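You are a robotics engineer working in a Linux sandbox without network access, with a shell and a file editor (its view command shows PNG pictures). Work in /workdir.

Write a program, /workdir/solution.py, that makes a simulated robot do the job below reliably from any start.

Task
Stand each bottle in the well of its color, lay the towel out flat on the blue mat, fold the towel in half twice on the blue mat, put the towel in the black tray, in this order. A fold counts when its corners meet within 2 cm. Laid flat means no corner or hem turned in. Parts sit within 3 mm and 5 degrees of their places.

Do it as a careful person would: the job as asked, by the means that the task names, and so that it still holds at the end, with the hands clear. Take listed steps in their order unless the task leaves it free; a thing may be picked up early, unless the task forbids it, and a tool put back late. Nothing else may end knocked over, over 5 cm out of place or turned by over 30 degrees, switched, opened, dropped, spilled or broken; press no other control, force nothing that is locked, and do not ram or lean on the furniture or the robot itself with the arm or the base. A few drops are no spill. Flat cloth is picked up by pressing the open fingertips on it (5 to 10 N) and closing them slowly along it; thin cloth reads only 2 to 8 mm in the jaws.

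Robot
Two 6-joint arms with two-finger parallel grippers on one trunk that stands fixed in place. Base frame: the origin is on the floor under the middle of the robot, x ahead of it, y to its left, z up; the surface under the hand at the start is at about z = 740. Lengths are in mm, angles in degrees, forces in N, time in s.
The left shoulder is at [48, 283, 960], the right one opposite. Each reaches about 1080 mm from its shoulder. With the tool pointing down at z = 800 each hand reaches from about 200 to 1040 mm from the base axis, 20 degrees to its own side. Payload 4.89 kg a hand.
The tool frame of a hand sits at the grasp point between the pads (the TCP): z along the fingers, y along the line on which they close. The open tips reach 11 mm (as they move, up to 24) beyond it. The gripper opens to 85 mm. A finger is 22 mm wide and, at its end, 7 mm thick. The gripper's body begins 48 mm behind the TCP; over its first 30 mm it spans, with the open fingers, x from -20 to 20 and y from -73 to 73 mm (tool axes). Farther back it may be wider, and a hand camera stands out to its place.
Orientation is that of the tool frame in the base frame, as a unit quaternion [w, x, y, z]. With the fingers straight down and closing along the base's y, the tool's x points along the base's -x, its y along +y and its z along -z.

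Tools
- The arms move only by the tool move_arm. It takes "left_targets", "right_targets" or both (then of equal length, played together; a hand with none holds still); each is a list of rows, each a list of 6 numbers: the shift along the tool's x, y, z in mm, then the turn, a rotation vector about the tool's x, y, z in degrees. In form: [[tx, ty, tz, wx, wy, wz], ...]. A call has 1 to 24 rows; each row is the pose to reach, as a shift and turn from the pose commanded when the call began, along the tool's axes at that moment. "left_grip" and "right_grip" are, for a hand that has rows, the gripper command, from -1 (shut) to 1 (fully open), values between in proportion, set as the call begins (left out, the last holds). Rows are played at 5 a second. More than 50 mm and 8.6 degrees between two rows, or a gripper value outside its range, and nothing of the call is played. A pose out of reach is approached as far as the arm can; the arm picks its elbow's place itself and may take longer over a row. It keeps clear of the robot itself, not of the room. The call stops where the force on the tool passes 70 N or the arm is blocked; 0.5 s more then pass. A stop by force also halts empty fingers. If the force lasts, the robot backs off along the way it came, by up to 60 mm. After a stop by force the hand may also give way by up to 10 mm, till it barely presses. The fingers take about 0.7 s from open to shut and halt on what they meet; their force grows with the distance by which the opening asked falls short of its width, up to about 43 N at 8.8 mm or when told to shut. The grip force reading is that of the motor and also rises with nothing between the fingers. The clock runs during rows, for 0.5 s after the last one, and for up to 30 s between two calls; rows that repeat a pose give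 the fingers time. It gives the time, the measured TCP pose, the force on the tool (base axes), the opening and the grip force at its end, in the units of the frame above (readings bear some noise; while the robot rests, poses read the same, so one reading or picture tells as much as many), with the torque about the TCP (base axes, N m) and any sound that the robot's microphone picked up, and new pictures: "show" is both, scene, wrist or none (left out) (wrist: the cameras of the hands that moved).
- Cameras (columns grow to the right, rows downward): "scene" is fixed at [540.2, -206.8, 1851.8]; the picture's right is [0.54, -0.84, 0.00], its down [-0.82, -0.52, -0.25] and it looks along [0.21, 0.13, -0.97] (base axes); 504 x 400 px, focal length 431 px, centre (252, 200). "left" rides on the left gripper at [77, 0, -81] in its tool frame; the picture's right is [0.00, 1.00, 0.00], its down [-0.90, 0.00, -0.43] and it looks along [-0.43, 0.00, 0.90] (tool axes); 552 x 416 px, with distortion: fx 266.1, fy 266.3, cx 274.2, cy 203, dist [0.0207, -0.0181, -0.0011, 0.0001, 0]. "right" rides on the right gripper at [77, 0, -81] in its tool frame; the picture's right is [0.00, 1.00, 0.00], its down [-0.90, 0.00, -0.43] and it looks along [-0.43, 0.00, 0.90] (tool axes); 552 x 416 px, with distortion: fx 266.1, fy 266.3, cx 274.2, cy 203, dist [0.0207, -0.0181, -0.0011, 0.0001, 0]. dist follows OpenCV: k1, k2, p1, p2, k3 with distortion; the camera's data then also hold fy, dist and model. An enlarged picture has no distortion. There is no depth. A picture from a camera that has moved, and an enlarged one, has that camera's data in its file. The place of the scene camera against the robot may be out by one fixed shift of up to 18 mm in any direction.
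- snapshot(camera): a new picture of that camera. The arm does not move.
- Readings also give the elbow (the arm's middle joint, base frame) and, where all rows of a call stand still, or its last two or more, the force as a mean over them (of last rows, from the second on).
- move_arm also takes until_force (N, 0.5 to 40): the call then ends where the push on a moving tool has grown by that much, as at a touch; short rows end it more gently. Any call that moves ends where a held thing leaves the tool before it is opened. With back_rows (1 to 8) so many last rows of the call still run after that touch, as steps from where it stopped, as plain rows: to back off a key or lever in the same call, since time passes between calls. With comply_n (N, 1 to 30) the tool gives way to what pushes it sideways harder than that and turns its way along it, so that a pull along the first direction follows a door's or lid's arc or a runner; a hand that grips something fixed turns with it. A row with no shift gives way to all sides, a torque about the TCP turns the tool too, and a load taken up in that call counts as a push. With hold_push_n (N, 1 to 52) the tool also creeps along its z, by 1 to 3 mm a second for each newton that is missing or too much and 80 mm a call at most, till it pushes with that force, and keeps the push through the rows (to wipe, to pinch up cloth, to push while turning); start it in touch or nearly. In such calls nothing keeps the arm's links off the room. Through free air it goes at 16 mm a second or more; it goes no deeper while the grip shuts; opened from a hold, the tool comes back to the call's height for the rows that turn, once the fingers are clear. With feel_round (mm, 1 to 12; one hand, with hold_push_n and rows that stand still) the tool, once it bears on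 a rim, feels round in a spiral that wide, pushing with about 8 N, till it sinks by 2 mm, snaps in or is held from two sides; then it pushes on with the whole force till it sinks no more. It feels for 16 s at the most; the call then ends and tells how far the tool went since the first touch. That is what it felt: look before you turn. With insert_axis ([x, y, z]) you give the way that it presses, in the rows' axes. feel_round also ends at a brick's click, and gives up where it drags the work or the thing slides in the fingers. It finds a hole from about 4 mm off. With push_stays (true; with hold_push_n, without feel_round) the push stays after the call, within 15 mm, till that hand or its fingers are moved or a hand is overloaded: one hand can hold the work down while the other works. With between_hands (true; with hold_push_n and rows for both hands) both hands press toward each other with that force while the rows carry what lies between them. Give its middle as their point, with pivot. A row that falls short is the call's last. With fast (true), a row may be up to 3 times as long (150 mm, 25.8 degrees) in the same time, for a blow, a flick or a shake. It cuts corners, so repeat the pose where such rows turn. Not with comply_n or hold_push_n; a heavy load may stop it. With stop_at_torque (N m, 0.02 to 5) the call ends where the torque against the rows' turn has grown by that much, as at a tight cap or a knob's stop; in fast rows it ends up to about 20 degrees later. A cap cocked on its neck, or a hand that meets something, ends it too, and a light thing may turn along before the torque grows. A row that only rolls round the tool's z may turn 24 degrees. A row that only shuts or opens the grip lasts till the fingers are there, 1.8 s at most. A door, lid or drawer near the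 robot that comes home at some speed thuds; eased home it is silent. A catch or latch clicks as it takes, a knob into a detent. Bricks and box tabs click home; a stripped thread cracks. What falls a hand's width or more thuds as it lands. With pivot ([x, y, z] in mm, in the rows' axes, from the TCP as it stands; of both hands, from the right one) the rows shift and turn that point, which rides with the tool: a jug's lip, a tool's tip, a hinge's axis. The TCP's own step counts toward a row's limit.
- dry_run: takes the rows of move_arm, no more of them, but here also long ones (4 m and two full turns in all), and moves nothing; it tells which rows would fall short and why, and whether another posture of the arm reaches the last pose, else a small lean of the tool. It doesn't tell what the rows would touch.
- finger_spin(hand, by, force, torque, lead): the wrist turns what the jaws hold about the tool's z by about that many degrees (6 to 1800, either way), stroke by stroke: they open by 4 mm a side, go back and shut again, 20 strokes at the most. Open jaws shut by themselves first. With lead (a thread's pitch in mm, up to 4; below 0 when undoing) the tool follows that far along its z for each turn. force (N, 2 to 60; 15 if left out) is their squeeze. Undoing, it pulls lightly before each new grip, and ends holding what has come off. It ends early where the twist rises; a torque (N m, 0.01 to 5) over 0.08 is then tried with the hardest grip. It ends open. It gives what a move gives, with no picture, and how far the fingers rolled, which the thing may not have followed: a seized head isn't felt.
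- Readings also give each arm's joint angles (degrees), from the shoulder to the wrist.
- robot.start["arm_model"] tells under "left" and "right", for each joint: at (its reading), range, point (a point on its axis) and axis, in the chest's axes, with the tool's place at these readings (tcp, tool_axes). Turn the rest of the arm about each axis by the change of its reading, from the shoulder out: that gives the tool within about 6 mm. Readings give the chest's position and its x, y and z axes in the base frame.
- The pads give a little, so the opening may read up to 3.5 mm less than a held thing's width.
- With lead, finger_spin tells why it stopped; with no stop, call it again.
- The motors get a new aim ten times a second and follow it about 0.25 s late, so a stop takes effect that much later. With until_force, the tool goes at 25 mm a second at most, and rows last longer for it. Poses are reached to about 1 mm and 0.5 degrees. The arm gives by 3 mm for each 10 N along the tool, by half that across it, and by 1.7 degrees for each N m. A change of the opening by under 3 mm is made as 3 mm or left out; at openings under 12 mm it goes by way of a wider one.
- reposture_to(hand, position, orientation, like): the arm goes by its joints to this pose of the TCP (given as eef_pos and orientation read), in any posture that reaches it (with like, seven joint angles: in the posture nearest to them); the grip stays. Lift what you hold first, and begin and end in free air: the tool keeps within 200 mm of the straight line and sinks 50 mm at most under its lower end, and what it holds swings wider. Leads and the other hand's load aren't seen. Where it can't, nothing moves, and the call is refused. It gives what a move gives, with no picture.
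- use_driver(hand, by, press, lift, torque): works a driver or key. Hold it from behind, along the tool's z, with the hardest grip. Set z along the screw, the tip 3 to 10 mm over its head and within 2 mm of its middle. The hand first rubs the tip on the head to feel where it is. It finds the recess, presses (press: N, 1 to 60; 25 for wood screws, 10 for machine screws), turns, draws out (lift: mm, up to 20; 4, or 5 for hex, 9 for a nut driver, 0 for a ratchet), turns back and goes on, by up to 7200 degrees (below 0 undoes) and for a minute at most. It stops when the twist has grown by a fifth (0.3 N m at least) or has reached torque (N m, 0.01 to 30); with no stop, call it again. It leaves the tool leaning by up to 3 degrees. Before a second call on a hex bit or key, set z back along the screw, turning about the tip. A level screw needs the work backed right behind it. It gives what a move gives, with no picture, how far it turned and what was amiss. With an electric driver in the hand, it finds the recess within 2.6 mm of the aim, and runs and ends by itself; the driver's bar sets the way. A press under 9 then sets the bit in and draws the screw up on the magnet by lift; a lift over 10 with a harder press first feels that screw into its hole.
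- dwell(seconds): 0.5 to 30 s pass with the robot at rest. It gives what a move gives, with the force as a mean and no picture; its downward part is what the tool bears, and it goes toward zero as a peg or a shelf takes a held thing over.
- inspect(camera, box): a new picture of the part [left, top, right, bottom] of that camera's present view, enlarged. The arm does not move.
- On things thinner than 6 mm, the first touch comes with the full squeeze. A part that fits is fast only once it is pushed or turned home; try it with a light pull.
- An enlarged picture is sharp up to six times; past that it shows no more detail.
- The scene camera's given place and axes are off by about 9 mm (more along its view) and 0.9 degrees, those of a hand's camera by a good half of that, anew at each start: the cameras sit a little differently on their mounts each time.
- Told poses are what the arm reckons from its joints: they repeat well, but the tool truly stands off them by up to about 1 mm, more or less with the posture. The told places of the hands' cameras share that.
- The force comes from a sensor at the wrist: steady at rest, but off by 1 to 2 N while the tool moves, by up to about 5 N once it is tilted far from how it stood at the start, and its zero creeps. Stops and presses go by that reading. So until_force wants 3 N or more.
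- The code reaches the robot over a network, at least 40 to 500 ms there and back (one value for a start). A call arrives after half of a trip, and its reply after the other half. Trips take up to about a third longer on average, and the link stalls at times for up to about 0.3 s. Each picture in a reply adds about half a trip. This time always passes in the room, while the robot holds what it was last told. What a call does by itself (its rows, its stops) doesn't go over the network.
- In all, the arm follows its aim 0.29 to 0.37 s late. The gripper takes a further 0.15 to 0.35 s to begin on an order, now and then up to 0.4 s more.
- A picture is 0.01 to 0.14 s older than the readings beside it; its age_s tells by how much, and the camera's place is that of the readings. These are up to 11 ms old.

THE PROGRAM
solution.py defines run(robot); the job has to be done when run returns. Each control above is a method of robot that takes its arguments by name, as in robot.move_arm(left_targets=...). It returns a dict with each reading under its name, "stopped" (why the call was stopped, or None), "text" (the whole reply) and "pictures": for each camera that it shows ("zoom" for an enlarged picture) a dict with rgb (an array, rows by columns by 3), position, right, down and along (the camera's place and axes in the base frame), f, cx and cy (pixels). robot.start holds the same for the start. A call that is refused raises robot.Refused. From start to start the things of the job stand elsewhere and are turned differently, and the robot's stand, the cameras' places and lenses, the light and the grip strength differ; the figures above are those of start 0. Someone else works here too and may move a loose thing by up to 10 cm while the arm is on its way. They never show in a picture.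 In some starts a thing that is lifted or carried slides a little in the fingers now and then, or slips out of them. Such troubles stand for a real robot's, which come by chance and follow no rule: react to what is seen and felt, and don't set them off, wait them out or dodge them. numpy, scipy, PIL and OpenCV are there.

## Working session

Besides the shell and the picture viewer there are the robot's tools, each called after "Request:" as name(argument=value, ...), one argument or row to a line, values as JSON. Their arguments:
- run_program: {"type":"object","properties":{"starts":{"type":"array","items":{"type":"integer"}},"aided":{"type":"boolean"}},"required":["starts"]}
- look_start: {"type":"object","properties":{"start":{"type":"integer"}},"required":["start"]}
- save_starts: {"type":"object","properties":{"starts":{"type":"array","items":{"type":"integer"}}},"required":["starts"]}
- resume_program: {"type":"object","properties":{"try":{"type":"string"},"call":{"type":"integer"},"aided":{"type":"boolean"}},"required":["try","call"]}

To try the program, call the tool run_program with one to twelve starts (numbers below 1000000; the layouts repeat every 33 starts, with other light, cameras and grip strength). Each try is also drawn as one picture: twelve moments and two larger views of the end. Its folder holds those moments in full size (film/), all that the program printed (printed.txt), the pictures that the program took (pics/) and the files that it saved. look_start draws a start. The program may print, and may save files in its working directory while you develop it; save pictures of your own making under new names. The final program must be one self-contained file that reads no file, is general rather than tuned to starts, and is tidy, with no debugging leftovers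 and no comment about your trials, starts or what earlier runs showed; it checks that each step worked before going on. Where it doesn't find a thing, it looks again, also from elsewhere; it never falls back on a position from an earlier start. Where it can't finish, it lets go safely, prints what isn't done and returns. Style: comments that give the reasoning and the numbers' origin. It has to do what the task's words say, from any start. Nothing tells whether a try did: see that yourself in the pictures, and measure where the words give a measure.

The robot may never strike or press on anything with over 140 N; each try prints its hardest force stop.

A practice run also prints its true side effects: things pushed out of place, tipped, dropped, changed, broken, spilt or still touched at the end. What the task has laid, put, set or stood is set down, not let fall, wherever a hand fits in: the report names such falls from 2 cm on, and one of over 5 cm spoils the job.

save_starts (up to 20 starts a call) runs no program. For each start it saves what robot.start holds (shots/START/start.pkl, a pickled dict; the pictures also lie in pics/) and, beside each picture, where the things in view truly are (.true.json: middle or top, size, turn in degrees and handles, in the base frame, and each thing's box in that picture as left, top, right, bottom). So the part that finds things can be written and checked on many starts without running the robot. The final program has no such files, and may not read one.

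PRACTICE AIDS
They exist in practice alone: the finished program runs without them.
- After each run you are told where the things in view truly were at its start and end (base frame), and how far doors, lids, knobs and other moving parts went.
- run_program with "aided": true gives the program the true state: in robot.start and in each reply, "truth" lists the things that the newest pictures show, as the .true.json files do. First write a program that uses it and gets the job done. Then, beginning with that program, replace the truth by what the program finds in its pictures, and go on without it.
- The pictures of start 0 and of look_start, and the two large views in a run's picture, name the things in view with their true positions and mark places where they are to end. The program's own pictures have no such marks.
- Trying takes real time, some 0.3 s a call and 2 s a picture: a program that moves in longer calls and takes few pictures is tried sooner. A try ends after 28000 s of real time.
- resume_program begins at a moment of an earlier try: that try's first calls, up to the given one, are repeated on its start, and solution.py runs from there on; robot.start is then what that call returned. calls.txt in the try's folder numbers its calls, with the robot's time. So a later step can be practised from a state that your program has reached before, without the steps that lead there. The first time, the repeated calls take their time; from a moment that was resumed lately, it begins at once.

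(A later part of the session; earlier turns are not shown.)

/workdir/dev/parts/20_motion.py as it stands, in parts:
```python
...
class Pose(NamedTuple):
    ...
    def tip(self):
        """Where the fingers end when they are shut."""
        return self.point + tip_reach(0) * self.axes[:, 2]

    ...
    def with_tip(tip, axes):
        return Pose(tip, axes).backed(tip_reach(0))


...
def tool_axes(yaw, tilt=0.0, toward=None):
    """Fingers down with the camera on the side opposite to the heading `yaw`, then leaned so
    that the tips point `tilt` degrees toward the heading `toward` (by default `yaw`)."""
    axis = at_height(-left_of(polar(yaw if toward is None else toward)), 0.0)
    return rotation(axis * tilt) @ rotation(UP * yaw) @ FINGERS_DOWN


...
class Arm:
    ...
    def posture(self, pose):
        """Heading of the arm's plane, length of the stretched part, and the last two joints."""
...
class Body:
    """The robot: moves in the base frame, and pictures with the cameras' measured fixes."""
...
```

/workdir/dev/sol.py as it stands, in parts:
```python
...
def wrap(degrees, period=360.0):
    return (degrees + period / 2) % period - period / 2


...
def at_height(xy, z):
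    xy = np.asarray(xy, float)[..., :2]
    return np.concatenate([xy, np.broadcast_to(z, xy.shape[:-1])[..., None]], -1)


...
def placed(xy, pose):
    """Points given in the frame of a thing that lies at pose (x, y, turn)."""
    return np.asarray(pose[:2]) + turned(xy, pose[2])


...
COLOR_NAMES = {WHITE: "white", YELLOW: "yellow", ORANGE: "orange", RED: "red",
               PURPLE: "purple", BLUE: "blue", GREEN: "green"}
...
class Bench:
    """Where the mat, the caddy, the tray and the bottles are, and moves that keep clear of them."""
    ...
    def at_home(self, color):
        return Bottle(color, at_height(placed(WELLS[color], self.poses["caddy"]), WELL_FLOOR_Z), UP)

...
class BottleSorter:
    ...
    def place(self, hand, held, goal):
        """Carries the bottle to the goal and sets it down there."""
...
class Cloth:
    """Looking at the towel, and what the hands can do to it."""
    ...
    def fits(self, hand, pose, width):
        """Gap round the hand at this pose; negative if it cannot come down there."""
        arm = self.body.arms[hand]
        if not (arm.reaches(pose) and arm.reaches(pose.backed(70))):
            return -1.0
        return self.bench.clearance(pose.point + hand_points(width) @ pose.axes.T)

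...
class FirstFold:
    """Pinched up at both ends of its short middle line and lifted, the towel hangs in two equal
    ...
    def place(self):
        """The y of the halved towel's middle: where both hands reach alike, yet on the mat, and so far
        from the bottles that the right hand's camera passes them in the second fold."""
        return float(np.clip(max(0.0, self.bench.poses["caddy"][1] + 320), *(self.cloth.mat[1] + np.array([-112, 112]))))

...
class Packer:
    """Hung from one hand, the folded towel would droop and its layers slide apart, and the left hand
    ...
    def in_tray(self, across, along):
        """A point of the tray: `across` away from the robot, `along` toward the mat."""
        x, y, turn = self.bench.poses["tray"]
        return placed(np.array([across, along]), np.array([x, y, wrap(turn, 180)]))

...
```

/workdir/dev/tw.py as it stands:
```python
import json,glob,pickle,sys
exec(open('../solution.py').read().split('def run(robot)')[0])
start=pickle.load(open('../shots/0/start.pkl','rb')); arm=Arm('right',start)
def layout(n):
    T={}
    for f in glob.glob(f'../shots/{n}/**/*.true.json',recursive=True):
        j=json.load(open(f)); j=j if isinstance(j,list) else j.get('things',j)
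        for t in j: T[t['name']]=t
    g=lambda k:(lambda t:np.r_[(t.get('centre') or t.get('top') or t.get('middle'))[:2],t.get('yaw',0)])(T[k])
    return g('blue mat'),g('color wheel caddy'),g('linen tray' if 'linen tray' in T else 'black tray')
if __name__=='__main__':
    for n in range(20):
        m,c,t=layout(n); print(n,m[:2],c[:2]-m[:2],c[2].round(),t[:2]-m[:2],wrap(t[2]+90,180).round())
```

```bash
cd /workdir/dev; cat parts/75_hem.py parts/80_fold.py parts/90_run.py parts/35_cloth_vision.py; cat r5.py r_all.py
```

```text
# ---------------------------------------------------------------- judging and finishing the flat towel

class Smoother:
    """Tells whether the towel lies flat, and draws it from the table's edge onto the mat."""

    def __init__(self, cloth):
        self.cloth, self.bench, self.body = cloth, cloth.bench, cloth.body

    @staticmethod
    def sides(corners):
        """Lengths of the right, far, left and near side, less what they are on a flat towel."""
        return np.array([dist(corners[k].point, corners[(k + 1) % 4].point) - TOWEL_SIZE[k % 2] for k in range(4)])

    def is_open(self, outline):
        """All four corners show, and it lies on the mat: the rest can be wiped out."""
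        corners = outline.four_corners()
        return (min(corner.score for corner in corners) > 0.5 and outline.area > 0.85 * TOWEL_SIZE.prod()
                and (np.abs(self.sides(corners)) < 40).all() and abs(outline.box()[0][2]) < 12
                and self.bench.inside("mat", MAT_SIZE, outline.points).all())

    def is_flat(self, outline):
        """A corner or hem that is turned in takes away a sharp, striped corner or at least 15 mm
        of the towel's length or breadth. A smooth one measures 98 % of its area."""
        corners = outline.four_corners()
        return (self.is_open(outline) and min(corner.score for corner in corners) > 0.7
                and self.sides(corners).min() > -10 and (outline.extents() - TOWEL_SIZE).min() > -14
                and outline.area > 0.96 * TOWEL_SIZE.prod())

    def draw_onto_mat(self, outline):
        """Presses the shut fingertips on the two far corners and slides them to their places. The
        fingers hold the cloth better than the mat does, and the rest of the towel trails behind."""
        _, far_right, far_left, _ = outline.four_corners()
        half = dist(far_left.point, far_right.point) / 2
        poses, shifts = {}, {}
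        for hand, corner in (("left", far_left), ("right", far_right)):
            goal = self.cloth.mat + [NEAR + TOWEL_SIZE[0], ASIDE + SIDE[hand] * (half + 2)]
            shifts[hand] = goal - corner.point
            best = self.cloth.best_touch(hand, [(goal - [16, SIDE[hand] * 24], yaw, 0, 0) for yaw in around(30, 30)], 0.0)
            if not best:
                raise Spoiled("the far hem is out of reach")
            poses[hand] = best[0].shifted(at_height(-shifts[hand], 0.0))
        log("wipe", shifts)  #DEV
        self.cloth.approach(poses, 0.0)
        for hand, corner in (("left", far_left), ("right", far_right)):
            if not self.cloth.outline(self.body.view(hand), poses[hand].tip[:2], 100).covers(poses[hand].tip[:2]):
                raise Spoiled("the towel has been moved")
        self.cloth.wipe({hand: (poses[hand], shifts[hand]) for hand in HANDS}, self.cloth.PUSH, step=7)
# ---------------------------------------------------------------- step 3: the two folds

AHEAD, LEFTWARD = np.eye(2)


def fills(outline, size, under, over, turn=0.0):
    """Whether the outline is a full rectangle of about this size."""
    excess = outline.extents(turn) - size
    log("fills", excess.min(0), np.median(excess, 0), excess.max(0), outline.box(turn)[1] - size, round(outline.area / np.prod(size), 3))  #DEV
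    return bool((excess > -np.array(under)).all() and (excess < over).all() and outline.area > 0.88 * np.prod(size))


class FirstFold:
    """Pinched up at both ends of its short middle line and lifted, the towel hangs in two equal
    halves, and is laid down like a sheet. Its corners are never touched. It is laid so that its
    near end juts out over the table's edge, where the fingers can take both layers by their faces."""

    JUT = 18.0          # twice as much droops and doubles up in the fingers
    NEAR_INSET, FAR_INSET = 7.0, 22.0     # of the leaning fingers' lowest edges, their near ones
    BIAS = 2.0          # toward the upper half, which gains twice that when the pinches open

    def __init__(self, cloth):
        self.cloth, self.bench, self.body = cloth, cloth.bench, cloth.body

    def is_done(self, outline):
        on_table = TOWEL_SIZE[0] - self.JUT - 4
        return self.cloth.overhangs(outline) and fills(outline, np.array([on_table, TOWEL_SIZE[1] / 2]), (12, 16), (10, 12))

    def grips(self, near, far, tilt):
        along = unit(far - near)
        spots = {"right": far - self.FAR_INSET * along, "left": near + self.NEAR_INSET * along}
        return {hand: edge_pose(spots[hand] - self.BIAS * left_of(along), MAT_Z + LAYER, along, tilt, PINCH) for hand in HANDS}

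    def lean(self, near, far):
        """How far the right hand has to lean to reach the far hem. The left one leans as much,
        or the wrists would come too near each other."""
        for tilt in range(12, 50, 2):
            if all(self.cloth.fits(hand, pose, PINCH) > 5 for hand, pose in self.grips(near, far, tilt).items()):
                log("tilt", tilt)  #DEV
                return tilt
        raise Spoiled("the far hem is out of reach")

    def hem_middle(self, hand, middle, outward):
        """The middle of a long hem as this hand's camera shows it."""
        inner = middle - 35 * outward
        outline = self.cloth.outline(self.body.view(hand), inner, 260)
        sides = outline and [outline.side_at(inner, way * left_of(outward), 15) for way in (-1, 1)]
        hem = outline and [outline.side_at(inner + way * 70 * left_of(outward), outward, 25) for way in (-1, 1)]
        log("hem middle", hand, middle, sides, hem)  #DEV
        if outline and all(point is not None for point in sides + hem):
            seen = np.mean(sides, 0) + outward * ((np.mean(hem, 0) - inner) @ outward)
            if dist(seen, middle) < 12:
                return seen
        raise Spoiled("the towel has been moved")

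    def course(self, turn, stations):
        """The hands' ways when they turn the line between them back by `turn` and carry the near
        one through the stations (point, swing about that line). A hand that would fall short
        swings as much less or more as it takes."""
        poses = {hand: self.body.pose(hand) for hand in HANDS}
        near = poses["left"].tip
        square, paths = rotation(-turn * UP), {hand: [] for hand in HANDS}
        for (hand, pose), (point, wanted) in itertools.product(poses.items(), stations):
            tip = point + at_height(square @ (pose.tip - near), 0.0)
            options = [Pose.with_tip(tip, rotation([wanted + more, 0, 0]) @ square @ pose.axes) for more in sorted(around(50, 2), key=abs)]
            step = next((option for option in options if self.body.arms[hand].reaches(option)), None)
            if step is None:
                raise Spoiled("the fold is out of reach")
            paths[hand].append(step)
        log("swing", {h: [round(float(np.degrees(np.arcsin(p.axes[1, 2])))) for p in path] for h, path in paths.items()})  #DEV
        return paths

    def place(self):
        """The y of the halved towel's middle: where both hands reach alike, yet on the mat, and so far
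        from the bottles that the right hand's camera passes them in the second fold."""
        return float(np.clip(max(0.0, self.bench.poses["caddy"][1] + 320), *(self.cloth.mat[1] + np.array([-112, 112]))))

    def run(self, outline):
        near_right, far_right, far_left, near_left = (corner.point for corner in outline.four_corners())
        near, far = (near_right + near_left) / 2, (far_right + far_left) / 2
        self.cloth.approach(self.grips(near, far, self.lean(near, far)), PINCH, above=140)
        along = unit(far - near)
        near, far = self.hem_middle("left", near, -along), self.hem_middle("right", far, along)
        self.cloth.pinch(self.grips(near, far, self.lean(near, far)), PINCH)
        peek(self.body, "pinched")  #DEV

        # 176 mm hang down, and a draw of 235 mm to the left pulls the lower half taut.
        along, tip = unit(far - near), self.body.pose("left").tip
        x = self.bench.near_edge - self.JUT + (tip[:2] - near) @ along
        y = self.place() + TOWEL_SIZE[1] / 4 - 18
        stations = [(at_height(tip[:2] - 30 * AHEAD, MAT_Z + 110), 0)] + [
            (np.array([x, y - back, MAT_Z + z]), swing) for back, z, swing in (
                (235, 215, 0), (222, 170, 0), (110, 75, -12), (45, 28, -12), (0, 13, -12))]
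        paths = self.course(heading(along), stations)
        self.cloth.carry({hand: path[:2] for hand, path in paths.items()}, step=22, rest=4)
        peek(self.body, "hanging")  #DEV
        self.cloth.carry({hand: path[2:] for hand, path in paths.items()}, step=16, rest=1)
        peek(self.body, "down")  #DEV
        self.cloth.release(HANDS, LEFTWARD, 30.0, then=((-12, 20), (-36, 22)))


class SecondFold:
    """Both hands take the end that juts out, and carry it over to the far end."""

    PITCH = 72.0        # of the fingers from the vertical when they take the end
    TOE_IN = 16.0       # keeps the wrists apart
    INSET = 18.0        # of the fingers' middles from the sides
    HIGH, SHORT, WIDE = 14.0, 9.0, 60.0

    def __init__(self, cloth):
        self.cloth, self.bench, self.body = cloth, cloth.bench, cloth.body

    @staticmethod
    def is_done(outline):
        return fills(outline, TOWEL_SIZE / 2, (14, 18), (16, 14)) and abs(outline.box()[0][2]) < 20

    def pose(self, hand, tip, pitch):
        """With the camera on the outside. A hand that would fall short leans forward."""
        for more in range(0, 30, 2):
            axes = rotation([0, 90 - pitch - more, 0]) @ rotation(-SIDE[hand] * self.TOE_IN * UP) @ tool_axes(-90 * SIDE[hand], 90, 0)
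            pose = Pose.with_tip(np.array(tip, float), axes)
            if self.body.arms[hand].reaches(pose):
                break
        if more: log("lean", hand, pitch + more)  #DEV
        return pose

    def run(self, outline):
        edge, middle = self.bench.near_edge, outline.centre[1]
        ys = {hand: outline.side_at(np.array([edge + 25, middle]), SIDE[hand] * LEFTWARD)[1] - SIDE[hand] * self.INSET for hand in HANDS}
        far = {hand: outline.side_at(np.array([edge + 150, (2 * ys[hand] + middle) / 3]), AHEAD, 20)[0] for hand in HANDS}
        skew = np.mean([outline.side_at(np.array([far[hand] - 20, middle]), SIDE[hand] * LEFTWARD)[1] - ys[hand] for hand in HANDS])
        log("ys", ys, "far", far, "skew", skew)  #DEV

        def at_edge(*stations):
            return {hand: [self.pose(hand, (edge + x, ys[hand], TABLE_Z + z), pitch) for x, z, pitch in stations] for hand in HANDS}

        # The fingers reach 14 mm farther shut than open; they are to end 5 mm short of the table.
        self.bench.travel({hand: path[0] for hand, path in at_edge((-35, 90, 45)).items()}, height=900.0,
                          widths=dict.fromkeys(HANDS, OPEN), rest=1, show="wrist")
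        for hand in HANDS:
            self.cloth.confirm(hand, [[far[hand], ys[hand]], [edge + 25, ys[hand] + SIDE[hand] * self.INSET]])
        if self.body.move(at_edge((-27, -4, self.PITCH), (7, -4, self.PITCH)), step=15, rest=1):
            raise Spoiled("the hands did not get to the towel's end")
        self.body.move(at_edge((-1, 3, self.PITCH)), widths=dict.fromkeys(HANDS, 45.0))
        self.cloth.holding |= set(HANDS)
        self.body.move(at_edge((-5, 3, self.PITCH)), rest=3, widths=dict.fromkeys(HANDS, 0.0))
        peek(self.body, "gripped")  #DEV
        self.cloth.check_hold("the fingers did not get both layers", 1.5)

        def over(*stations):
            """Through stations given in arm's lengths from the middle line; the bend there takes up some cloth."""
            paths = {}
            for hand in HANDS:
                line = far[hand] - TOWEL_SIZE[0] / 2
                length = line - (edge - 5) - self.SHORT
                paths[hand] = [self.pose(hand, (line + share * length, ys[hand] + skew * (share + 1) / 2, MAT_Z + z), pitch)
                               for share, z, pitch in stations]
            return paths

        self.cloth.carry(over((-0.88, 42, 50), (-0.5, 82, 25), (0, 98, 0), (0.5, 75, -10)), step=14)
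        self.cloth.carry(over((0.85, 35, -10), (1, self.HIGH, -10)), step=10, rest=2)
        peek(self.body, "down")  #DEV
        self.cloth.release(HANDS, AHEAD, self.WIDE)
# ---------------------------------------------------------------- the whole job

class TowelJob:
    """Looks at the towel before every move and does the next step only if the last one shows as
    done. Whatever goes wrong, it starts over by laying the towel flat."""

    ROUNDS = 70

    def __init__(self, bench):
        self.cloth = cloth = Cloth(bench)
        self.spreader, self.smoother, self.packer = Spreader(cloth), Smoother(cloth), Packer(cloth)
        first, second = FirstFold(cloth), SecondFold(cloth)
        # Each step: its name, what the towel has to look like before it, and its move.
        self.steps = [("fold the towel in half", self.smoother.is_flat, first.run),
                      ("fold it a second time", first.is_done, second.run),
                      ("turn it toward the tray", second.is_done, self.packer.turn_round),
                      ("put it in the tray", self.packer.is_turned, self.packer.tow_in)]
        self.next = 0       # the step that is due if the last move has worked
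        self.undone = ["lay the towel flat"] + [name for name, _, _ in self.steps]
        self.moves = []     # names of all moves begun

    def run(self):
        for _ in range(self.ROUNDS):
            try:
                if self.next == len(self.steps) and self.packer.is_done():
                    self.undone = []
                    return
                self.advance(self.cloth.look())
            except Spoiled as trouble:
                log("SPOILED", trouble)  #DEV
                if self.cloth.holding:
                    self.next = 0
                    self.cloth.put_down()
        raise GiveUp("too many tries")

    def repeats(self, name, times):
        return self.moves[-times:] == [name] * times

    def advance(self, outline):
        names = [name for name, _, _ in self.steps]
        for index in sorted({self.next % len(self.steps), 0}, reverse=True):
            name, is_ready, move = self.steps[index]
            if is_ready(outline) and not self.repeats(name, 3):
                self.next, self.undone, then = index, names[index:], index + 1
                break
        else:
            name, move = self.remedy(outline)
            self.next, self.undone, then = 0, ["lay the towel flat"] + names, 0
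        log("== step", name, f"#{_CALLS[0]}")  #DEV
        STEP_HOOK(self)  #DEV
        self.moves.append(name)
        move(outline)
        self.next = then

    def remedy(self, outline):
        """The mildest way to get the towel flat that its state allows, unless that has just failed twice."""
        if self.cloth.overhangs(outline) and outline.box()[1][1] > 0.75 * TOWEL_SIZE[1] and not self.repeats("draw", 2):
            return "draw", self.smoother.draw_onto_mat
        since = list(itertools.takewhile(lambda name: name in ("draw", "lay"), reversed(self.moves)))
        if since.count("lay") < 2 and self.spreader.long_hem(outline):
            return "lay", self.spreader.lay_again
        return "open", self.spreader.open_heap


def finish_safely(bench, job):
    """Lets down whatever is held and takes the hands out of the way, as far as the robot allows."""
    for step in (job.cloth.put_down, bench.park):
        try:
            step()
        except bench.body.robot.Refused as refusal:
            print("A last move was refused:", refusal)


def run(robot):
    robot = Spy(robot)  #DEV
    bench = Bench(Body(robot))
    sorter, job = BottleSorter(bench), TowelJob(bench)
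    try:
        bench.survey()
        sorter.run()
        dump_bench(bench)  #DEV
        log("== bottles done", bench.astray(), f"#{_CALLS[0]}")  #DEV
        job.run()
        log("== all done", f"#{_CALLS[0]}")  #DEV
        sorter.run()
    except (GiveUp, robot.Refused) as trouble:
        print("Giving up:", trouble)
    finish_safely(bench, job)
    missing = [f"stand the {COLOR_NAMES[color]} bottle in its well" for color in bench.astray()] + job.undone
    print("Not done: " + "; ".join(missing) if missing else "All done.")
# ---------------------------------------------------------------- seeing the towel

TOWEL_SIZE = np.array([296.0, 396.0])   # measured lying flat; the stripes run the long way
LAYER = 1.2                             # thickness of the cloth, by feel
STRIPE_INSET = 15.0                     # the outer stripes run 11.5 and 18.5 mm from the long hems


def is_beige(rgb):
    """The towel's ground: its red is 1.06 of its green and 1.25 of its blue. The arms are greyer."""
    red, green, blue = np.moveaxis(rgb, -1, 0)
    return (red > 0.96 * green) & (red < 1.2 * green) & (red > 1.13 * blue) & (red < 1.55 * blue) & (red > 70)


def is_pale(rgb):
    """The mat's and the table's red is 0.7 of their green: this limit lies half way to the
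    towel's, and so marks a blurred hem in its middle."""
    return (rgb[..., 0] > 0.93 * rgb[..., 1]) & (rgb[..., 0] > 48)


class Corner(NamedTuple):
    point: np.ndarray
    inward: np.ndarray      # halves its angle
    hem: np.ndarray         # along the side that has a stripe beside it: the long hem
    angle: float
    score: float            # 1 if it looks like one of the towel's own corners, 0 if not at all

    @property
    def across(self):
        """Square to the long hem, into the cloth."""
        return left_of(self.hem) * np.sign(cross(self.hem, self.inward))

    @property
    def short_hem(self):
        return 2 * (self.inward @ self.hem) * self.inward - self.hem


class Outline:
    """The towel as one view shows it from above, on a grid of millimetres from `low` to `high`.
    `allowed` tells where it can lie: the floor, the caddy and the card are beige too."""

    def __init__(self, view, low, high, allowed, z):
        self.view, self.low, self.z, self.allowed = view, np.floor(low), z, allowed
        xy = np.stack(np.meshgrid(*[np.arange(a, b) for a, b in zip(self.low, high)]), -1)
        colors = view.color_at(at_height(xy, z))
        usable = allowed(xy) & (view.label_at(at_height(xy, z)) != UNSEEN)
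        sure = cv2.morphologyEx((is_beige(colors) & usable).astype(np.uint8), cv2.MORPH_OPEN, disc(3))
        self.beige = is_pale(colors) & usable & (cv2.dilate(sure, disc(13)) > 0)
        # The stripes are as blue as the mat and 6 mm wide: closing the gaps takes them in.
        count, parts = cv2.connectedComponents(cv2.morphologyEx(self.beige.astype(np.uint8), cv2.MORPH_CLOSE, disc(13)))
        # What else is pale on the table has no stripes.
        sizes = np.minimum(np.bincount(parts[sure > 0], minlength=count),
                           30 * np.bincount(parts[colors[..., 2] > colors[..., 0]], minlength=count))
        sizes[0] = 0
        self.points, self.corners, self.area = np.zeros((0, 2)), [], 0.0
        if sizes.max() > 1000:
            contour = max(cv2.findContours((parts == sizes.argmax()).astype(np.uint8), cv2.RETR_EXTERNAL,
                                           cv2.CHAIN_APPROX_NONE)[0], key=len)
            self._trace(contour[:, 0].astype(float) + self.low)

    def _trace(self, points):
        """Spaces the outline's points evenly, anticlockwise, and finds its corners."""
        points = sum(np.roll(points, k, 0) for k in range(-2, 3)) / 5
        signed = cross(points, np.roll(points, -1, 0)).sum() / 2
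        points = points if signed > 0 else points[::-1]
        lengths = np.r_[0, np.cumsum(np.linalg.norm(np.diff(points, axis=0), axis=1))]
        points = np.stack([np.interp(np.arange(lengths[-1]), lengths, c) for c in points.T], 1)
        self.normals = -left_of(unit(np.roll(points, -4, 0) - np.roll(points, 4, 0)))
        self.points, self.area = points + 0.5 * self.normals, abs(signed) + len(points) / 2
        self.centre = (points.min(0) + points.max(0)) / 2
        ahead, behind = unit(np.roll(points, -24, 0) - points), unit(np.roll(points, 24, 0) - points)
        angles = np.degrees(np.arctan2(cross(ahead, behind), (ahead * behind).sum(1))) % 360
        sharpest = np.min([np.roll(angles, k) for k in range(-22, 23)], 0)
        self.corners = [self._corner(i) for i in np.flatnonzero((angles == sharpest) & (angles < 140))]

    def _corner(self, index):
        tip = self.points[index]
        sides = [self.points.take(index + way * np.arange(5, 36), 0, mode="wrap") for way in (1, -1)]
        a, b = (unit(side[-12:].mean(0) - side[:12].mean(0)) for side in sides)
        angle = np.degrees(np.arctan2(cross(a, b), a @ b)) % 360
        if not 30 < angle < 150:
            return Corner(tip, unit(sides[0][-1] + sides[1][-1] - 2 * tip), a, angle, 0.0)
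        meeting = sides[0].mean(0) + a * cross(sides[1].mean(0) - sides[0].mean(0), b) / cross(a, b)
        blunt = dist(meeting, tip)
        score, hem, _ = max((self._striped(meeting, a, b), a, 0), (self._striped(meeting, b, a), b, 1), key=lambda s: s[0])
        score *= np.interp(abs(angle - 90), [15, 45], [1, 0.3]) * np.interp(blunt, [5, 14], [1, 0.3])
        return Corner(meeting if blunt < 6 else tip, unit(a + b), hem, angle, float(score))

    def _beige_share(self, points):
        u, v = np.rint(points - self.low).astype(int).T
        return self.beige[v.clip(0, len(self.beige) - 1), u.clip(0, self.beige.shape[1] - 1)].mean()

    def _striped(self, corner, hem, other):
        """How well the cloth shows a stripe at its proper distance from this side of a corner."""
        def beige(insets):
            spots = grid(np.arange(7, 42, 2), insets)
            return self._beige_share(corner + other * (spots[:, 1:] / abs(cross(hem, other))) + hem * spots[:, :1])

        return max(beige([inset - 7]) * (1 - beige([inset])) * beige([inset + 9, inset + 18])
                   for inset in STRIPE_INSET + around(5, 1))

    def stripe_runs_on(self, corner):
        """How much of a corner's stripe still shows 110 to 190 mm on, from 0 to 1."""
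        steps = np.arange(110, 190, 2.0)[:, None]
        lines = [corner.point + corner.across * (STRIPE_INSET + shift) + steps * turned(corner.hem, turn)
                 for shift, turn in grid(around(8, 2), around(10, 1))]
        return max((1 - self._beige_share(line)) * self._beige_share(line + 12 * corner.across)
                   * self._beige_share(line - 8 * corner.across) for line in lines)

    def __bool__(self):
        return bool(self.area > 2500)

    def open_share(self):
        """Share of the outline that borders on the bare table or mat, or runs along the table's edge,
        and is not cut short by something in the way."""
        beyond = [self.points + self.normals * out for out in (5, 12)]
        labels = [self.view.label_at(at_height(points, self.z)) for points in beyond]
        return float((np.isin(labels, (TABLE, MAT)).any(0) | (~self.allowed(beyond[0]) & (self.normals[:, 0] < -0.7))).mean())

    def extreme(self, direction):
        return self.points[np.argmax(self.points @ direction)]

    def corner_near(self, point, within):
        near = [corner for corner in self.corners if dist(corner.point, point) < within]
        return min(near, key=lambda corner: dist(corner.point, point) - 15 * corner.score, default=None)

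    def covers(self, point):
        return bool(self) and cv2.pointPolygonTest(self.points.astype(np.float32), tuple(map(float, point)), True) > -5

    def box(self, about=0.0):
        """The smallest rectangle round it: pose (x, y, turn within 45 degrees of `about`) and size."""
        turn = about + wrap(cv2.minAreaRect(self.points.astype(np.float32))[2] - about, 90)
        points = turned(self.points, -turn)
        return np.r_[turned((points.min(0) + points.max(0)) / 2, turn), turn], np.ptp(points, axis=0)

    def extents(self, about=0.0):
        """Its extents along the two sides of that rectangle (columns), at 13 stations (rows)."""
        pose, size = self.box(about)
        points = local(self.points, pose)
        return np.array([[np.ptp(points[np.abs(points[:, 1 - k] - share * size[1 - k]) < 4, k]) for k in (0, 1)]
                         for share in np.linspace(-0.4, 0.4, 13)])

    def four_corners(self):
        """Near right, far right, far left, near left; those that are blunt score nothing."""
        found = []
        for outward in polar(self.box()[0][2] + np.array([-135, -45, 45, 135])):
            tip = self.extreme(outward)
            found.append(self.corner_near(tip, 12) or Corner(tip, -outward, left_of(outward), 180.0, 0.0))
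        return found

    def side_at(self, point, outward, half_length=10.0):
        """Where the outline crosses the line through `point` in the direction `outward`."""
        offsets = self.points - point
        near = (np.abs(cross(outward, offsets)) < half_length) & (self.normals @ outward > 0.3)
        return point + outward * np.median(offsets[near] @ outward) if near.any() else None
def run(robot):
    body, bench = resume(robot, "044_start12", 148)
    MAX_STEPS[0] = 4
    job = TowelJob(bench)
    try: job.run()
    except DevStop: pass
    log("calls", _CALLS[0], job.undone)
_run = run
def run(robot):
    MAX_STEPS[0] = 12
    LIMIT[0] = 2700
    try: _run(robot)
    except DevStop: print("dev stop")
    except GiveUp as e: print("gave up", e)
```

```bash
cd /workdir/dev; cat > tw4.py <<'E'
from tw import *
for n in range(20):
    m,c,t=layout(n); tt=wrap(t[2]+90,180)
    body=Body.__new__(Body); body.arms={'right':arm}; bench=Bench(body); bench.poses=dict(mat=np.r_[m[:2],0],caddy=c,tray=np.r_[t[:2],tt])
    bench.bottles={k:bench.at_home(k) for k in COLOR_NAMES}
    cloth=Cloth(bench); p=Packer(cloth); y0=FirstFold(cloth).place()
    lane=min(p.in_tray(*p.AXLE)[0],m[0]+75); out=[]
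    pose=np.array([lane+15,y0+85+37,-213.])
    for yaw in (90,-90):
        axes=tool_axes(pose[2]+yaw,10,pose[2])
        g=Pose.with_tip(at_height(placed(np.array([-69,80.]),pose),745),axes)
        out.append((np.round(arm.posture(g)).tolist(),round(cloth.fits('right',g,26))))
    print(n,round(y0),round(lane),g.tip.round(),round(arm.stretch),out)
E
python3 tw4.py; cat r4.py | head -80
```

```text
0 0 890 [919.  17. 745.] 817 [([17.0, 882.0, 82.0, 139.0], -1), ([17.0, 882.0, 82.0, -41.0], -1)]
1 0 890 [919.  17. 745.] 817 [([17.0, 882.0, 82.0, 139.0], -1), ([17.0, 882.0, 82.0, -41.0], -1)]
2 0 878 [907.  17. 745.] 817 [([17.0, 871.0, 82.0, 140.0], -1), ([17.0, 871.0, 82.0, -40.0], -1)]
3 0 890 [919.  17. 745.] 817 [([17.0, 882.0, 82.0, 139.0], -1), ([17.0, 882.0, 82.0, -41.0], -1)]
4 0 890 [919.  17. 745.] 817 [([17.0, 882.0, 82.0, 139.0], -1), ([17.0, 882.0, 82.0, -41.0], -1)]
5 0 890 [919.  17. 745.] 817 [([17.0, 882.0, 82.0, 139.0], -1), ([17.0, 882.0, 82.0, -41.0], -1)]
6 0 890 [919.  17. 745.] 817 [([17.0, 882.0, 82.0, 139.0], -1), ([17.0, 882.0, 82.0, -41.0], -1)]
7 46 887 [916.  63. 745.] 817 [([19.0, 899.0, 82.0, 142.0], -1), ([19.0, 899.0, 82.0, -38.0], -1)]
8 7 890 [919.  24. 745.] 817 [([17.0, 885.0, 82.0, 140.0], -1), ([17.0, 885.0, 82.0, -40.0], -1)]
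9 0 890 [919.  17. 745.] 817 [([17.0, 882.0, 82.0, 139.0], -1), ([17.0, 882.0, 82.0, -41.0], -1)]
10 0 890 [919.  17. 745.] 817 [([17.0, 882.0, 82.0, 139.0], -1), ([17.0, 882.0, 82.0, -41.0], -1)]
11 0 890 [919.  17. 745.] 817 [([17.0, 882.0, 82.0, 139.0], -1), ([17.0, 882.0, 82.0, -41.0], -1)]
12 0 890 [919.  17. 745.] 817 [([17.0, 882.0, 82.0, 139.0], -1), ([17.0, 882.0, 82.0, -41.0], -1)]
13 0 890 [919.  17. 745.] 817 [([17.0, 882.0, 82.0, 139.0], -1), ([17.0, 882.0, 82.0, -41.0], -1)]
14 0 886 [916.  17. 745.] 817 [([17.0, 879.0, 82.0, 139.0], -1), ([17.0, 879.0, 82.0, -41.0], -1)]
15 -3 890 [919.  14. 745.] 817 [([17.0, 881.0, 82.0, 139.0], -1), ([17.0, 881.0, 82.0, -41.0], -1)]
16 -3 909 [938.  14. 745.] 817 [([16.0, 898.0, 82.0, 139.0], -1), ([16.0, 898.0, 82.0, -41.0], -1)]
17 0 890 [919.  17. 745.] 817 [([17.0, 882.0, 82.0, 139.0], -1), ([17.0, 882.0, 82.0, -41.0], -1)]
18 52 890 [919.  69. 745.] 817 [([20.0, 905.0, 82.0, 142.0], -1), ([20.0, 905.0, 82.0, -38.0], -1)]
19 13 890 [919.  30. 745.] 817 [([18.0, 887.0, 82.0, 140.0], -1), ([18.0, 887.0, 82.0, -40.0], -1)]
class P2(Packer):
    TRAIL = 140.0
    low = 10.0
    def scoop(self, edge, inward):
        width = self.DEPTH + 8
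        axes = tool_axes(heading(inward) + 90, self.SLOPE, heading(inward))
        middle = at_height(edge + (self.DEPTH - width / 2) * inward, MAT_Z + 1 + (width / 2 + 7) * abs(axes[2, 1]))
        grip = Pose(middle - tip_reach(width) * axes[:, 2], axes)
        if self.cloth.fits("right", grip, width) < 5:
            raise Spoiled("the folded towel is out of reach")
        self.cloth.approach({"right": grip}, width, look=False)
        self.cloth.touch({"right": grip}, self.PUSH)
        self.cloth.holding.add("right")
        start = self.body.pose("right")
        for opening in np.linspace(width, 0, 4)[1:]:
            aim = start.shifted(at_height(inward * (width - max(opening, 4)) / 2, 0.0)).raised_to(self.body.pose("right").point[2])
            self.body.move({"right": aim}, rest=1, widths={"right": opening}, hold_push_n=self.PUSH)
        log("width", self.body.width("right"))
    def height(self, xy):
        tray = self.bench.poses["tray"]
        return TABLE_Z + np.interp((xy - tray[:2]) @ polar(wrap(tray[2], 180) + 90), [-70, 20, 150, 230], [45, 62, 62, self.low])
    def axle(self, pose, grip):
        way = heading(grip) + pose[2]
        return np.r_[pose[:2] + turned(grip, pose[2]) - self.TRAIL * polar(way), way]
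    def take(self, outline, turn, inset):
        pose, _ = outline.box(); pose[2] = turn + wrap(pose[2] - turn, 90)
        inward = polar(pose[2])
        first_fold = outline.side_at(pose[:2] - 40 * inward, left_of(inward), 20)
        edge = outline.side_at(first_fold - inset * left_of(inward), -inward, 12)
        grip = local(edge + self.DEPTH * inward, pose)
        grip[1] += 1e-3
        self.scoop(edge, inward)
        start = self.axle(pose, grip); start[2] = pose[2] + heading(grip) % 360
        self.held = start[2], self.body.pose("right").axes
        log("pose", pose, "grip", grip, "start", start)
        return start, grip

def run(robot):
    body, bench = resume(robot, "066_start12", 183)
    cloth = Cloth(bench); p = P2(cloth)
    k = claim(4)
    inset, r, low, second = [(99, 45, 10, True), (48, 55, 10, False), (20, 60, 35, False)][k]
    log("variant", inset, r, low, second); p.low = low
    tray = bench.poses["tray"]; tt = wrap(tray[2], 180); mx = cloth.mat[0]
    def report(note, scene=False):
        snap(body, "right", note)
        c = true_corners().mean(0)[:2]; h = body.pose("right").tip[:2]
        log("   direction", round(heading(h - c)), "length", round(dist(c, h)), "hold", h)
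        if scene: body.view("scene")
    try:
        start, grip = p.take(cloth.look(), 0, inset); report("scooped")
        goal = p.axle(np.r_[tray[:2], tt - 180], grip if not second else P(-56, 80)); goal[2] = wrap(goal[2])
        cx = (mx + 25 if second else mx + 60) - r
        first = start[:2] - r * left_of(polar(start[2]))
        pull = (cx - first[0]) / polar(start[2])[0]
        centre = first + pull * polar(start[2])
        d = goal[:2] - centre; out = heading(d) - np.degrees(np.arcsin(r / np.linalg.norm(d)))
        if second: out = -82 + (start[2] - 125)
        log("pull", pull, "centre", centre, "out", out)
        way = [np.r_[centre + r * left_of(polar(a)), a] for a in np.linspace(start[2], out, 17)]
        p.tow([start] + way[:9]); report("half"); p.tow(way[9:]); report("turned", True)
        here = way[-1]
        if second:
            cloth.release(["right"], polar(out), 26.0)
            here, grip = p.take(cloth.look(), out - 180, 20); report("scooped again")
            here[2] = wrap(here[2]); p.held = here[2], p.held[1]
            goal = p.axle(np.r_[tray[:2], tt - 180], grip); goal[2] = wrap(goal[2])
        direction = heading(goal[:2] - here[:2]); log("direction", here[2], direction, goal)
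        way = [np.r_[q, direction] for q in np.linspace(here[:2], goal[:2], 11)[1:]]
        p.tow(way[:6]); report("on the rim", True); p.tow(way[6:]); report("over the tray")
        p.tow([np.r_[goal[:2], a] for a in np.linspace(direction, goal[2], 7)[1:]], settle=(4, 14, 27)); report("in the tray")
        cloth.release(["right"], polar(tt), 26.0)
        log("tray", p.is_done())
    except Spoiled as e: log("SPOILED", e)
    log("calls", _CALLS[0])
```

```bash
cd /workdir/dev; cat parts/05_dev.py xp.py; cat parts/50_bottles.py
```

```text
import time as _time, pickle as _pickle
_T0 = _time.time()
_NV = [0]
LOGFILE = "log.txt"
np.set_printoptions(precision=1, suppress=True, linewidth=220)


def log(*a):
    if LOGFILE is None:
        print(*a)
        return
    with open(LOGFILE, "a") as f:
        print(*a, file=f)


_CALLS = [0]


def log_state(b, aims, options):
    r = b.state
    extra = [l for l in r["text"].split("\n") if not l.startswith(("clock", "left", "right", "chest"))]
    log(f"  [#{_CALLS[0]} {r['clock']:.1f}s/{_time.time() - _T0:.0f}]",
        *[f"{h[0].upper()}{np.array(r[h + '_eef_pos'])} e{np.array(r[h + '_eef_pos']) - aims[h]} F{np.array(r[h + '_force'])} w{r[h + '_width']}"
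          + (f" T{100 * np.array(r[h + '_ft_torque']) @ b.pose(h).axes} lev{np.degrees(b.pose(h).axes[2, 1]):.2f}" if "hold_push_n" in options else "") for h in aims],
        {k: (round(v, 2) if isinstance(v, float) else v) for k, v in options.items()} or "", extra or "")


class DevStop(BaseException):
    pass


LIMIT = [1e9]


def keep_view(view, picture, b):
    _NV[0] += 1
    view.number = _NV[0]
    if _time.time() - _T0 > LIMIT[0]:
        raise DevStop()
    log(f"  view {_NV[0]} {view.camera}")
    with open(f"v{_NV[0]:03d}.pkl", "wb") as f:
        _pickle.dump(dict(camera=view.camera, picture=picture, fix=b.fixes[view.camera], gain=view.gain,
                          state={**{k: v for k, v in b.state.items() if k != "pictures"}, "truth": _TRUTH[0]}), f)


def truth(b, name):
    for t in _TRUTH[0] or []:
        if name in t["name"]:
            return t.get("own_corners") or (t.get("centre") or t.get("top"), t.get("yaw"), t.get("tilt"))
    return ''


_TRUTH = [None]


class Spy:
    def __init__(self, robot):
        self._r, self.start, self.Refused = robot, robot.start, robot.Refused

    def __getattr__(self, name):
        def call(**k):
            _CALLS[0] += 1
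            r = getattr(self._r, name)(**k)
            if r.get("truth"):
                _TRUTH[0] = r["truth"]
            return r
        return call


def tlog(note, *more):
    for t in _TRUTH[0] or []:
        if t["name"] == "towel":
            c = np.array(t["own_corners"])
            d = np.linalg.norm(c[:, None] - c[None], axis=2)
            return log(f"T #{_CALLS[0]} {note}", c.astype(int).tolist(), t["lies_open"], t["top_z"], "d01 %.0f d23 %.0f d03 %.0f d12 %.0f max %.0f" % (d[0, 1], d[2, 3], d[0, 3], d[1, 2], d.max()), *more)
    log(f"T #{_CALLS[0]} {note} no truth", *more)


def peek(body, note):
    if _TRUTH[0] is not None:
        body.robot.snapshot(camera="scene")
        tlog(note)


def dump_bench(bench):
    _pickle.dump(dict(fixes=bench.body.fixes, poses=bench.poses, near_edge=bench.near_edge, bottles={c: tuple(b) for c, b in bench.bottles.items()},
                      arm_model=bench.body.robot.start["arm_model"]), open("bench.pkl", "wb"))


MAX_STEPS = [14]


def STEP_HOOK(job):
    MAX_STEPS[0] -= 1
    if MAX_STEPS[0] < 0:
        raise DevStop()


def noted(outline):
    if outline:
        tlog("look", f"v{outline.view.number} area {outline.area / TOWEL_SIZE.prod():.3f} open {outline.open_share():.2f}", *outline.box(), outline.extents().min(0), outline.extents().max(0), [(*c.point.round().astype(int).tolist(), round(c.score, 1)) for c in outline.corners])


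SHOTS = [False]


def shot(body, note):
    if SHOTS[0]:
        for hand in SHOTS[0]:
            body._view(hand, body.robot.snapshot(camera=hand)["pictures"][hand])
        tlog(note)
# helpers for experiments (appended after the dev build)
def resume(robot, folder, calls=0):
    robot = Spy(robot); _CALLS[0] = calls
    d = _pickle.load(open(f"/workdir/runs/{folder}/bench.pkl", "rb"))
    robot.start.setdefault("arm_model", d["arm_model"])
    body = Body(robot); bench = Bench(body)
    body.fixes = d["fixes"]; bench.poses = d["poses"]; bench.bottles = {c: Bottle(*b) for c, b in d["bottles"].items()}
    bench.near_edge = d.get("near_edge", bench.poses["mat"][0] - 208)
    dump_bench(bench)
    return body, bench

P = lambda *p: np.array(p, float)
import os
def claim(n):
    for k in range(n):
        try:
            os.close(os.open(f"/workdir/dev/claims/{k}", os.O_CREAT | os.O_EXCL)); return k
        except FileExistsError: pass
    return 0

def true_corners():
    return np.array([t for t in _TRUTH[0] if t["name"] == "towel"][0]["own_corners"], float)

def snap(body, hand, note=""):
    v = body._view(hand, body.robot.snapshot(camera=hand)["pictures"][hand]); tlog(note, f"v{v.number}"); return v
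# ---------------------------------------------------------------- step 1: the bottles

class BottleSorter:
    """Stands each bottle in its well. The right hand fills the caddy; a bottle that it cannot
    take there in one go (too far off, or lying) is first moved to a free spot of the mat."""

    GRIP_HEIGHT = 72.0      # the pads then hold the body's top 18 mm, and the nozzle clears the palm
    GRIP_HEIGHT_LYING = 52.0
    APPROACH_WIDTH = 52.0   # 9 mm of room on either side of the bottle
    RELEASE_WIDTH = 44.0    # enough to let go between the bottles in the caddy
    ROOM = 4.0              # least gap between the hand and anything else

    def __init__(self, bench):
        self.bench, self.body = bench, bench.body

    def run(self):
        """Takes the bottles in the order of the instruction card. Returns the colors left over."""
        tries = dict.fromkeys(COLOR_NAMES, 0)
        while True:
            if not self.bench.astray():
                self.bench.check_wells()
            waiting = [color for color in self.bench.astray() if tries[color] < 12]
            if not waiting:
                return self.bench.astray()
            color = min(waiting, key=lambda c: tries[c] // 4)       # a hard one waits for more room
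            tries[color] += 1
            log("== bottle", COLOR_NAMES[color], tries[color])  #DEV
            if color not in self.bench.bottles or not self.advance(self.bench.bottles[color]):
                self.bench.recount_bottles()

    # ---- planning

    def room(self, hand, pose, width, color):
        """Gap round the hand at this pose; negative if it does not fit or cannot get there."""
        arm = self.body.arms[hand]
        if not (arm.reaches(pose) and arm.reaches(self.hover(pose))):
            return -1.0
        points = pose.point + hand_points(width) @ pose.axes.T
        if points[:, 2].min() < self.bench.surface_z(pose.point) + 1:
            return -1.0
        return self.bench.clearance(points, skip=color)

    @staticmethod
    def hover(pose):
        """80 mm back, where the fingertips are above the nozzles and the camera sees the bottle."""
        return pose.shifted(35 * UP - 45 * pose.axes[:, 2])

    def grasp_pose(self, bottle, yaw, tilt):
        """The fingers always close level and across the bottle; the hand leans about that line."""
        if bottle.upright:
            return Pose(bottle.point(self.GRIP_HEIGHT), tool_axes(yaw, tilt))
        axes = tool_axes(heading(bottle.axis) + yaw, tilt, heading(-bottle.axis))
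        return Pose(bottle.point(self.GRIP_HEIGHT_LYING) - 14 * axes[:, 2], axes)

    def grasps(self, bottle, tilts, ideal=0):
        """The ways to take a bottle, best first: hand, yaw and tilt."""
        found = []
        for hand in HANDS:
            for yaw, tilt in grid(np.arange(0, 360, 10 if bottle.upright else 180), tilts):
                pose = self.grasp_pose(bottle, yaw, tilt)
                room = self.room(hand, pose, self.APPROACH_WIDTH, bottle.color)
                if room > self.ROOM:
                    roll = abs(self.body.arms[hand].posture(pose)[3])
                    cost = abs(tilt - ideal) + 20 * (hand == "left") + 3 * max(0, 14 - room) + 0.04 * roll
                    found.append((cost, hand, yaw, tilt))
        return [way[1:] for way in sorted(found)]

    def placing_pose(self, hand, grasp, bottle, goal):
        """The best pose in which the hand puts the bottle, as held in `grasp`, like `goal`; or None."""
        if goal.upright:
            erect = rotation(turn_between(bottle.axis, UP))
            matrices = [rotation(UP * turn) @ erect for turn in range(-180, 180, 5)]
        else:
            matrices = [rotation(UP * (heading(goal.axis) - heading(bottle.axis)))]
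        best, best_cost = None, np.inf
        for matrix in matrices:
            pose = Pose(goal.foot + matrix @ (grasp.point - bottle.foot), matrix @ grasp.axes)
            room = self.room(hand, pose, self.RELEASE_WIDTH, bottle.color)
            if room > 1:
                rolls = [self.body.arms[hand].coordinates(p)[6] for p in (grasp, pose)]
                cost = 6 * max(0, 12 - room) + 0.05 * abs(rolls[1] - rolls[0])
                if cost < best_cost:
                    best, best_cost = pose, cost
        return best

    def free_spots(self, bottle, lying=False):
        """Places for a bottle on the mat, nearest first, from which the right hand can take it:
        standing, or lying with its nozzle toward that shoulder."""
        arm, goals = self.body.arms["right"], []
        for spot in at_height(placed(grid(around(140, 35), around(175, 35)), self.bench.poses["mat"]), MAT_Z):
            goal = Bottle(bottle.color, spot, UP)
            if lying:
                axis = at_height(unit((arm.base - spot)[:2]), 0.0)
                goal = Bottle(bottle.color, spot + BOTTLE_RADIUS * UP - axis * BOTTLE_HEIGHT / 2, axis)
            if (self.bench.clearance(goal.point(np.array([[10], [55], [100]])), bottle.color) > 50
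                    and self.bench.inside("mat", MAT_SIZE, goal.point(np.array([[0], [BOTTLE_HEIGHT]])), -15).all()
                    and arm.reaches(Pose(spot + UP * 150, tool_axes(0)), spare=40)):
                goals.append(goal)
        return sorted(goals, key=lambda goal: dist(goal.foot, bottle.foot))

    def plan(self, bottle):
        """Hand, yaw, tilt and where to take the bottle; None if there is no way."""
        if bottle.upright:
            ways = self.grasps(bottle, (0, 15, -15, 25, -25, 35, -35, 45, -45))
            direct = [way for way in ways[:12] if way[0] == "right" and abs(way[2]) <= 15]
            options = [(direct, [self.bench.at_home(bottle.color)]), (ways[:6], self.free_spots(bottle)[:25])]
        else:
            # With the tips leaned toward its bottom a quarter turn stands it up. If the nozzle
            # points away, the arm cannot lean so: the bottle is first laid down the other way round.
            options = [(self.grasps(bottle, (30, 38, 45, 52, 60), 45)[:6], self.free_spots(bottle)[:25]),
                       (self.grasps(bottle, (0, -15, -30, -45, 15)), self.free_spots(bottle, lying=True))]
        for ways, goals in options:
            for (hand, yaw, tilt), goal in itertools.product(ways, goals):
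                if self.placing_pose(hand, self.grasp_pose(bottle, yaw, tilt), bottle, goal):
                    return hand, yaw, tilt, goal
        return None

    # ---- doing

    def advance(self, bottle):
        """One pick and place. False if afterwards it is not known where the bottle is."""
        plan = self.plan(bottle)
        log("plan", plan and (*plan[:3], "well" if self.bench.in_well(plan[3]) else "stand" if plan[3].upright else "turn"))  #DEV
        if plan is None:
            return False
        hand, yaw, tilt, goal = plan
        self.bench.park([other for other in HANDS if other != hand])
        if bottle.upright:
            self.bench.travel({hand: self.hover(self.grasp_pose(bottle, yaw, tilt))}, height=900.0,
                              widths={hand: self.APPROACH_WIDTH}, rest=2, show="wrist")
            view = self.body.view(hand)
        else:       # from the leaning hand it would be seen end on
            view = self.bench.look_from({hand: (bottle.point(50)[0] + 20, bottle.point(50)[1], 900, 0)})[hand]
        seen = self.look_again(view, bottle)
        if seen is None:
            return False
        grasp = self.grasp_pose(seen, yaw, tilt)
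        if dist(seen.foot, bottle.foot) > 10 or self.room(hand, grasp, self.APPROACH_WIDTH, seen.color) < 1:
            return True     # things have moved: plan anew
        held = self.take(hand, seen, grasp)
        return held is not None and self.place(hand, held, goal)

    def look_again(self, view, bottle):
        """Measures the bottle from near by, and notes where its neighbours are now."""
        bench = self.bench
        places = bench.free_places(bottle.foot, 200)
        for color, other in list(bench.bottles.items()):
            if color != bottle.color and other.upright and not bench.in_well(other):
                found, score = find_bottle(view, color, places)
                if score > 0.8:
                    bench.bottles[color] = found
        for reach, least in ((12, 0.45), (130, 0.7)) if bottle.upright else ((130, 0.5),):
            found, score = find_bottle(view, bottle.color, bench.free_places(bottle.foot, reach), not bottle.upright)
            log("seen", found, score, truth(self.body, COLOR_NAMES[bottle.color] + " sq"))  #DEV
            if score > least:
                bench.bottles[bottle.color] = found
                return found
        return None

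    def holds(self, hand):
        """The pads give, so the 34 mm body reads 30 to 34 mm and the cap 19 to 22."""
        return 17 < self.body.width(hand) < 38

    def by_cap(self, hand):
        return self.body.width(hand) < 28

    def take(self, hand, bottle, grasp):
        """Grips the bottle. Returns it in the tool's frame, or None with the hand clear again."""
        body, guard = self.body, {}
        if not bottle.upright:      # the tips come within 6 mm of the mat
            self.bench.travel({hand: self.hover(grasp)}, height=900.0, widths={hand: self.APPROACH_WIDTH})
            guard = {"until_force": 10.0}
        if not body.move({hand: [self.hover(grasp), grasp]}, step=20, rest=1, **guard):
            body.settle(hand, grasp, within=1.0)
        if dist(body.pose(hand).point, grasp.point) < 6:
            body.stay([hand], widths={hand: 20.0})
        if self.by_cap(hand) or not self.holds(hand):
            self.let_go(hand, self.APPROACH_WIDTH)
            return None
        point, axes = body.pose(hand)
        centred = np.array([1.0, 0.0, 1.0])     # the closing fingers centre it between them
        return Bottle(bottle.color, (bottle.foot - point) @ axes * centred, unit(bottle.axis @ axes * centred))

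    def let_go(self, hand, width, **options):
        self.body.stay([hand], widths={hand: width})
        self.body.move({hand: self.hover(self.body.pose(hand))}, step=25, **options)

    def carried(self, hand, held):
        """Where the held bottle is. If the opening has shrunk, it has slid down to its shoulder."""
        point, axes = self.body.pose(hand)
        slide = 22.0 * self.by_cap(hand)
        return Bottle(held.color, point + axes @ held.point(-slide), axes @ held.axis)

    def place(self, hand, held, goal):
        """Carries the bottle to the goal and sets it down there."""
        body, bench = self.body, self.bench
        bench.bottles.pop(held.color, None)
        to_well = bench.in_well(goal)
        depth = CADDY_Z - WELL_FLOOR_Z if to_well else 0.0
        for _ in range(4):
            pose = self.placing_pose(hand, body.pose(hand), self.carried(hand, held), goal)
            if pose is None:
                break
            far = dist(body.pose(hand).point[:2], pose.point[:2]) > 12 or not self.carried(hand, held).upright
            bench.travel({hand: pose.shifted(UP * (depth + 36))}, height=Bench.TRAVEL_Z if far else 0.0,
                         rest=2, show="wrist" if to_well else None)
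            if to_well and self.holds(hand):
                if not bench.check_caddy(body.view(hand)):
                    break
                goal = bench.at_home(held.color)
            near = dist(self.carried(hand, held).foot[:2], goal.foot[:2]) < 12
            if self.holds(hand) and near and self.lower(hand, held, goal, depth):
                return self.release(hand, goal)
            if not self.holds(hand):
                return False
        if to_well:
            return self.put_back(hand, held)
        body.move({hand: body.pose(hand).raised_to(MAT_Z)}, step=10, until_force=5.0)
        self.let_go(hand, self.APPROACH_WIDTH)
        return False

    def put_back(self, hand, held):
        """The well was not to be had: stands the bottle on the mat, and finds the caddy anew."""
        bottle = self.carried(hand, held)
        goals = [goal for goal in self.free_spots(bottle) if self.placing_pose(hand, self.body.pose(hand), bottle, goal)]
        if not goals:
            raise GiveUp("there is no room to put a bottle down")
        done = self.place(hand, held, goals[0])
        self.bench.refind_caddy()
        return done

    def lower(self, hand, held, goal, depth):
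        """Lowers the bottle by feel, as it may have slid by up to 15 mm, into a well of this depth
        or onto the mat. False, and lifted again, if it sticks."""
        body = self.body
        bottle, grasp = self.carried(hand, held), body.pose(hand)
        true = rotation(turn_between(bottle.axis, goal.axis))
        final = Pose(goal.foot + true @ (grasp.point - bottle.foot), true @ grasp.axes)
        entry = final.shifted(UP * (depth + 20))
        body.move({hand: entry}, step=8, rest=1)
        body.settle(hand, entry)
        body.move({hand: final.shifted(-5 * UP)}, step=4, until_force=5.0)

        def height():
            return self.carried(hand, held).foot[2] - goal.foot[2]

        if depth and height() > 20 and self.holds(hand):
            # It sits on the rim: feel round for the well, then go on down.
            before = height()
            body.stay([hand], hold_push_n=10.0, feel_round=4.0, insert_axis=[float(c) for c in -held.axis])
            if before - height() > 3:
                body.move({hand: body.pose(hand).shifted(-(height() + 5) * UP)}, step=4, until_force=6.0)
        log("lowered to", self.carried(hand, held).foot, truth(self.body, COLOR_NAMES[held.color] + " sq"))  #DEV
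        if height() < 21 and self.holds(hand):
            return True
        body.move({hand: body.pose(hand).raised_to(entry.point[2] + 16)}, step=15)
        return False

    def release(self, hand, goal):
        """Lets go, and looks whether the bottle stands where it should."""
        self.let_go(hand, self.RELEASE_WIDTH, rest=2, show="wrist" if goal.upright else None)
        if goal.upright and not stands_there(self.body.view(hand), goal):
            return False
        self.bench.bottles[goal.color] = goal
        return True
```

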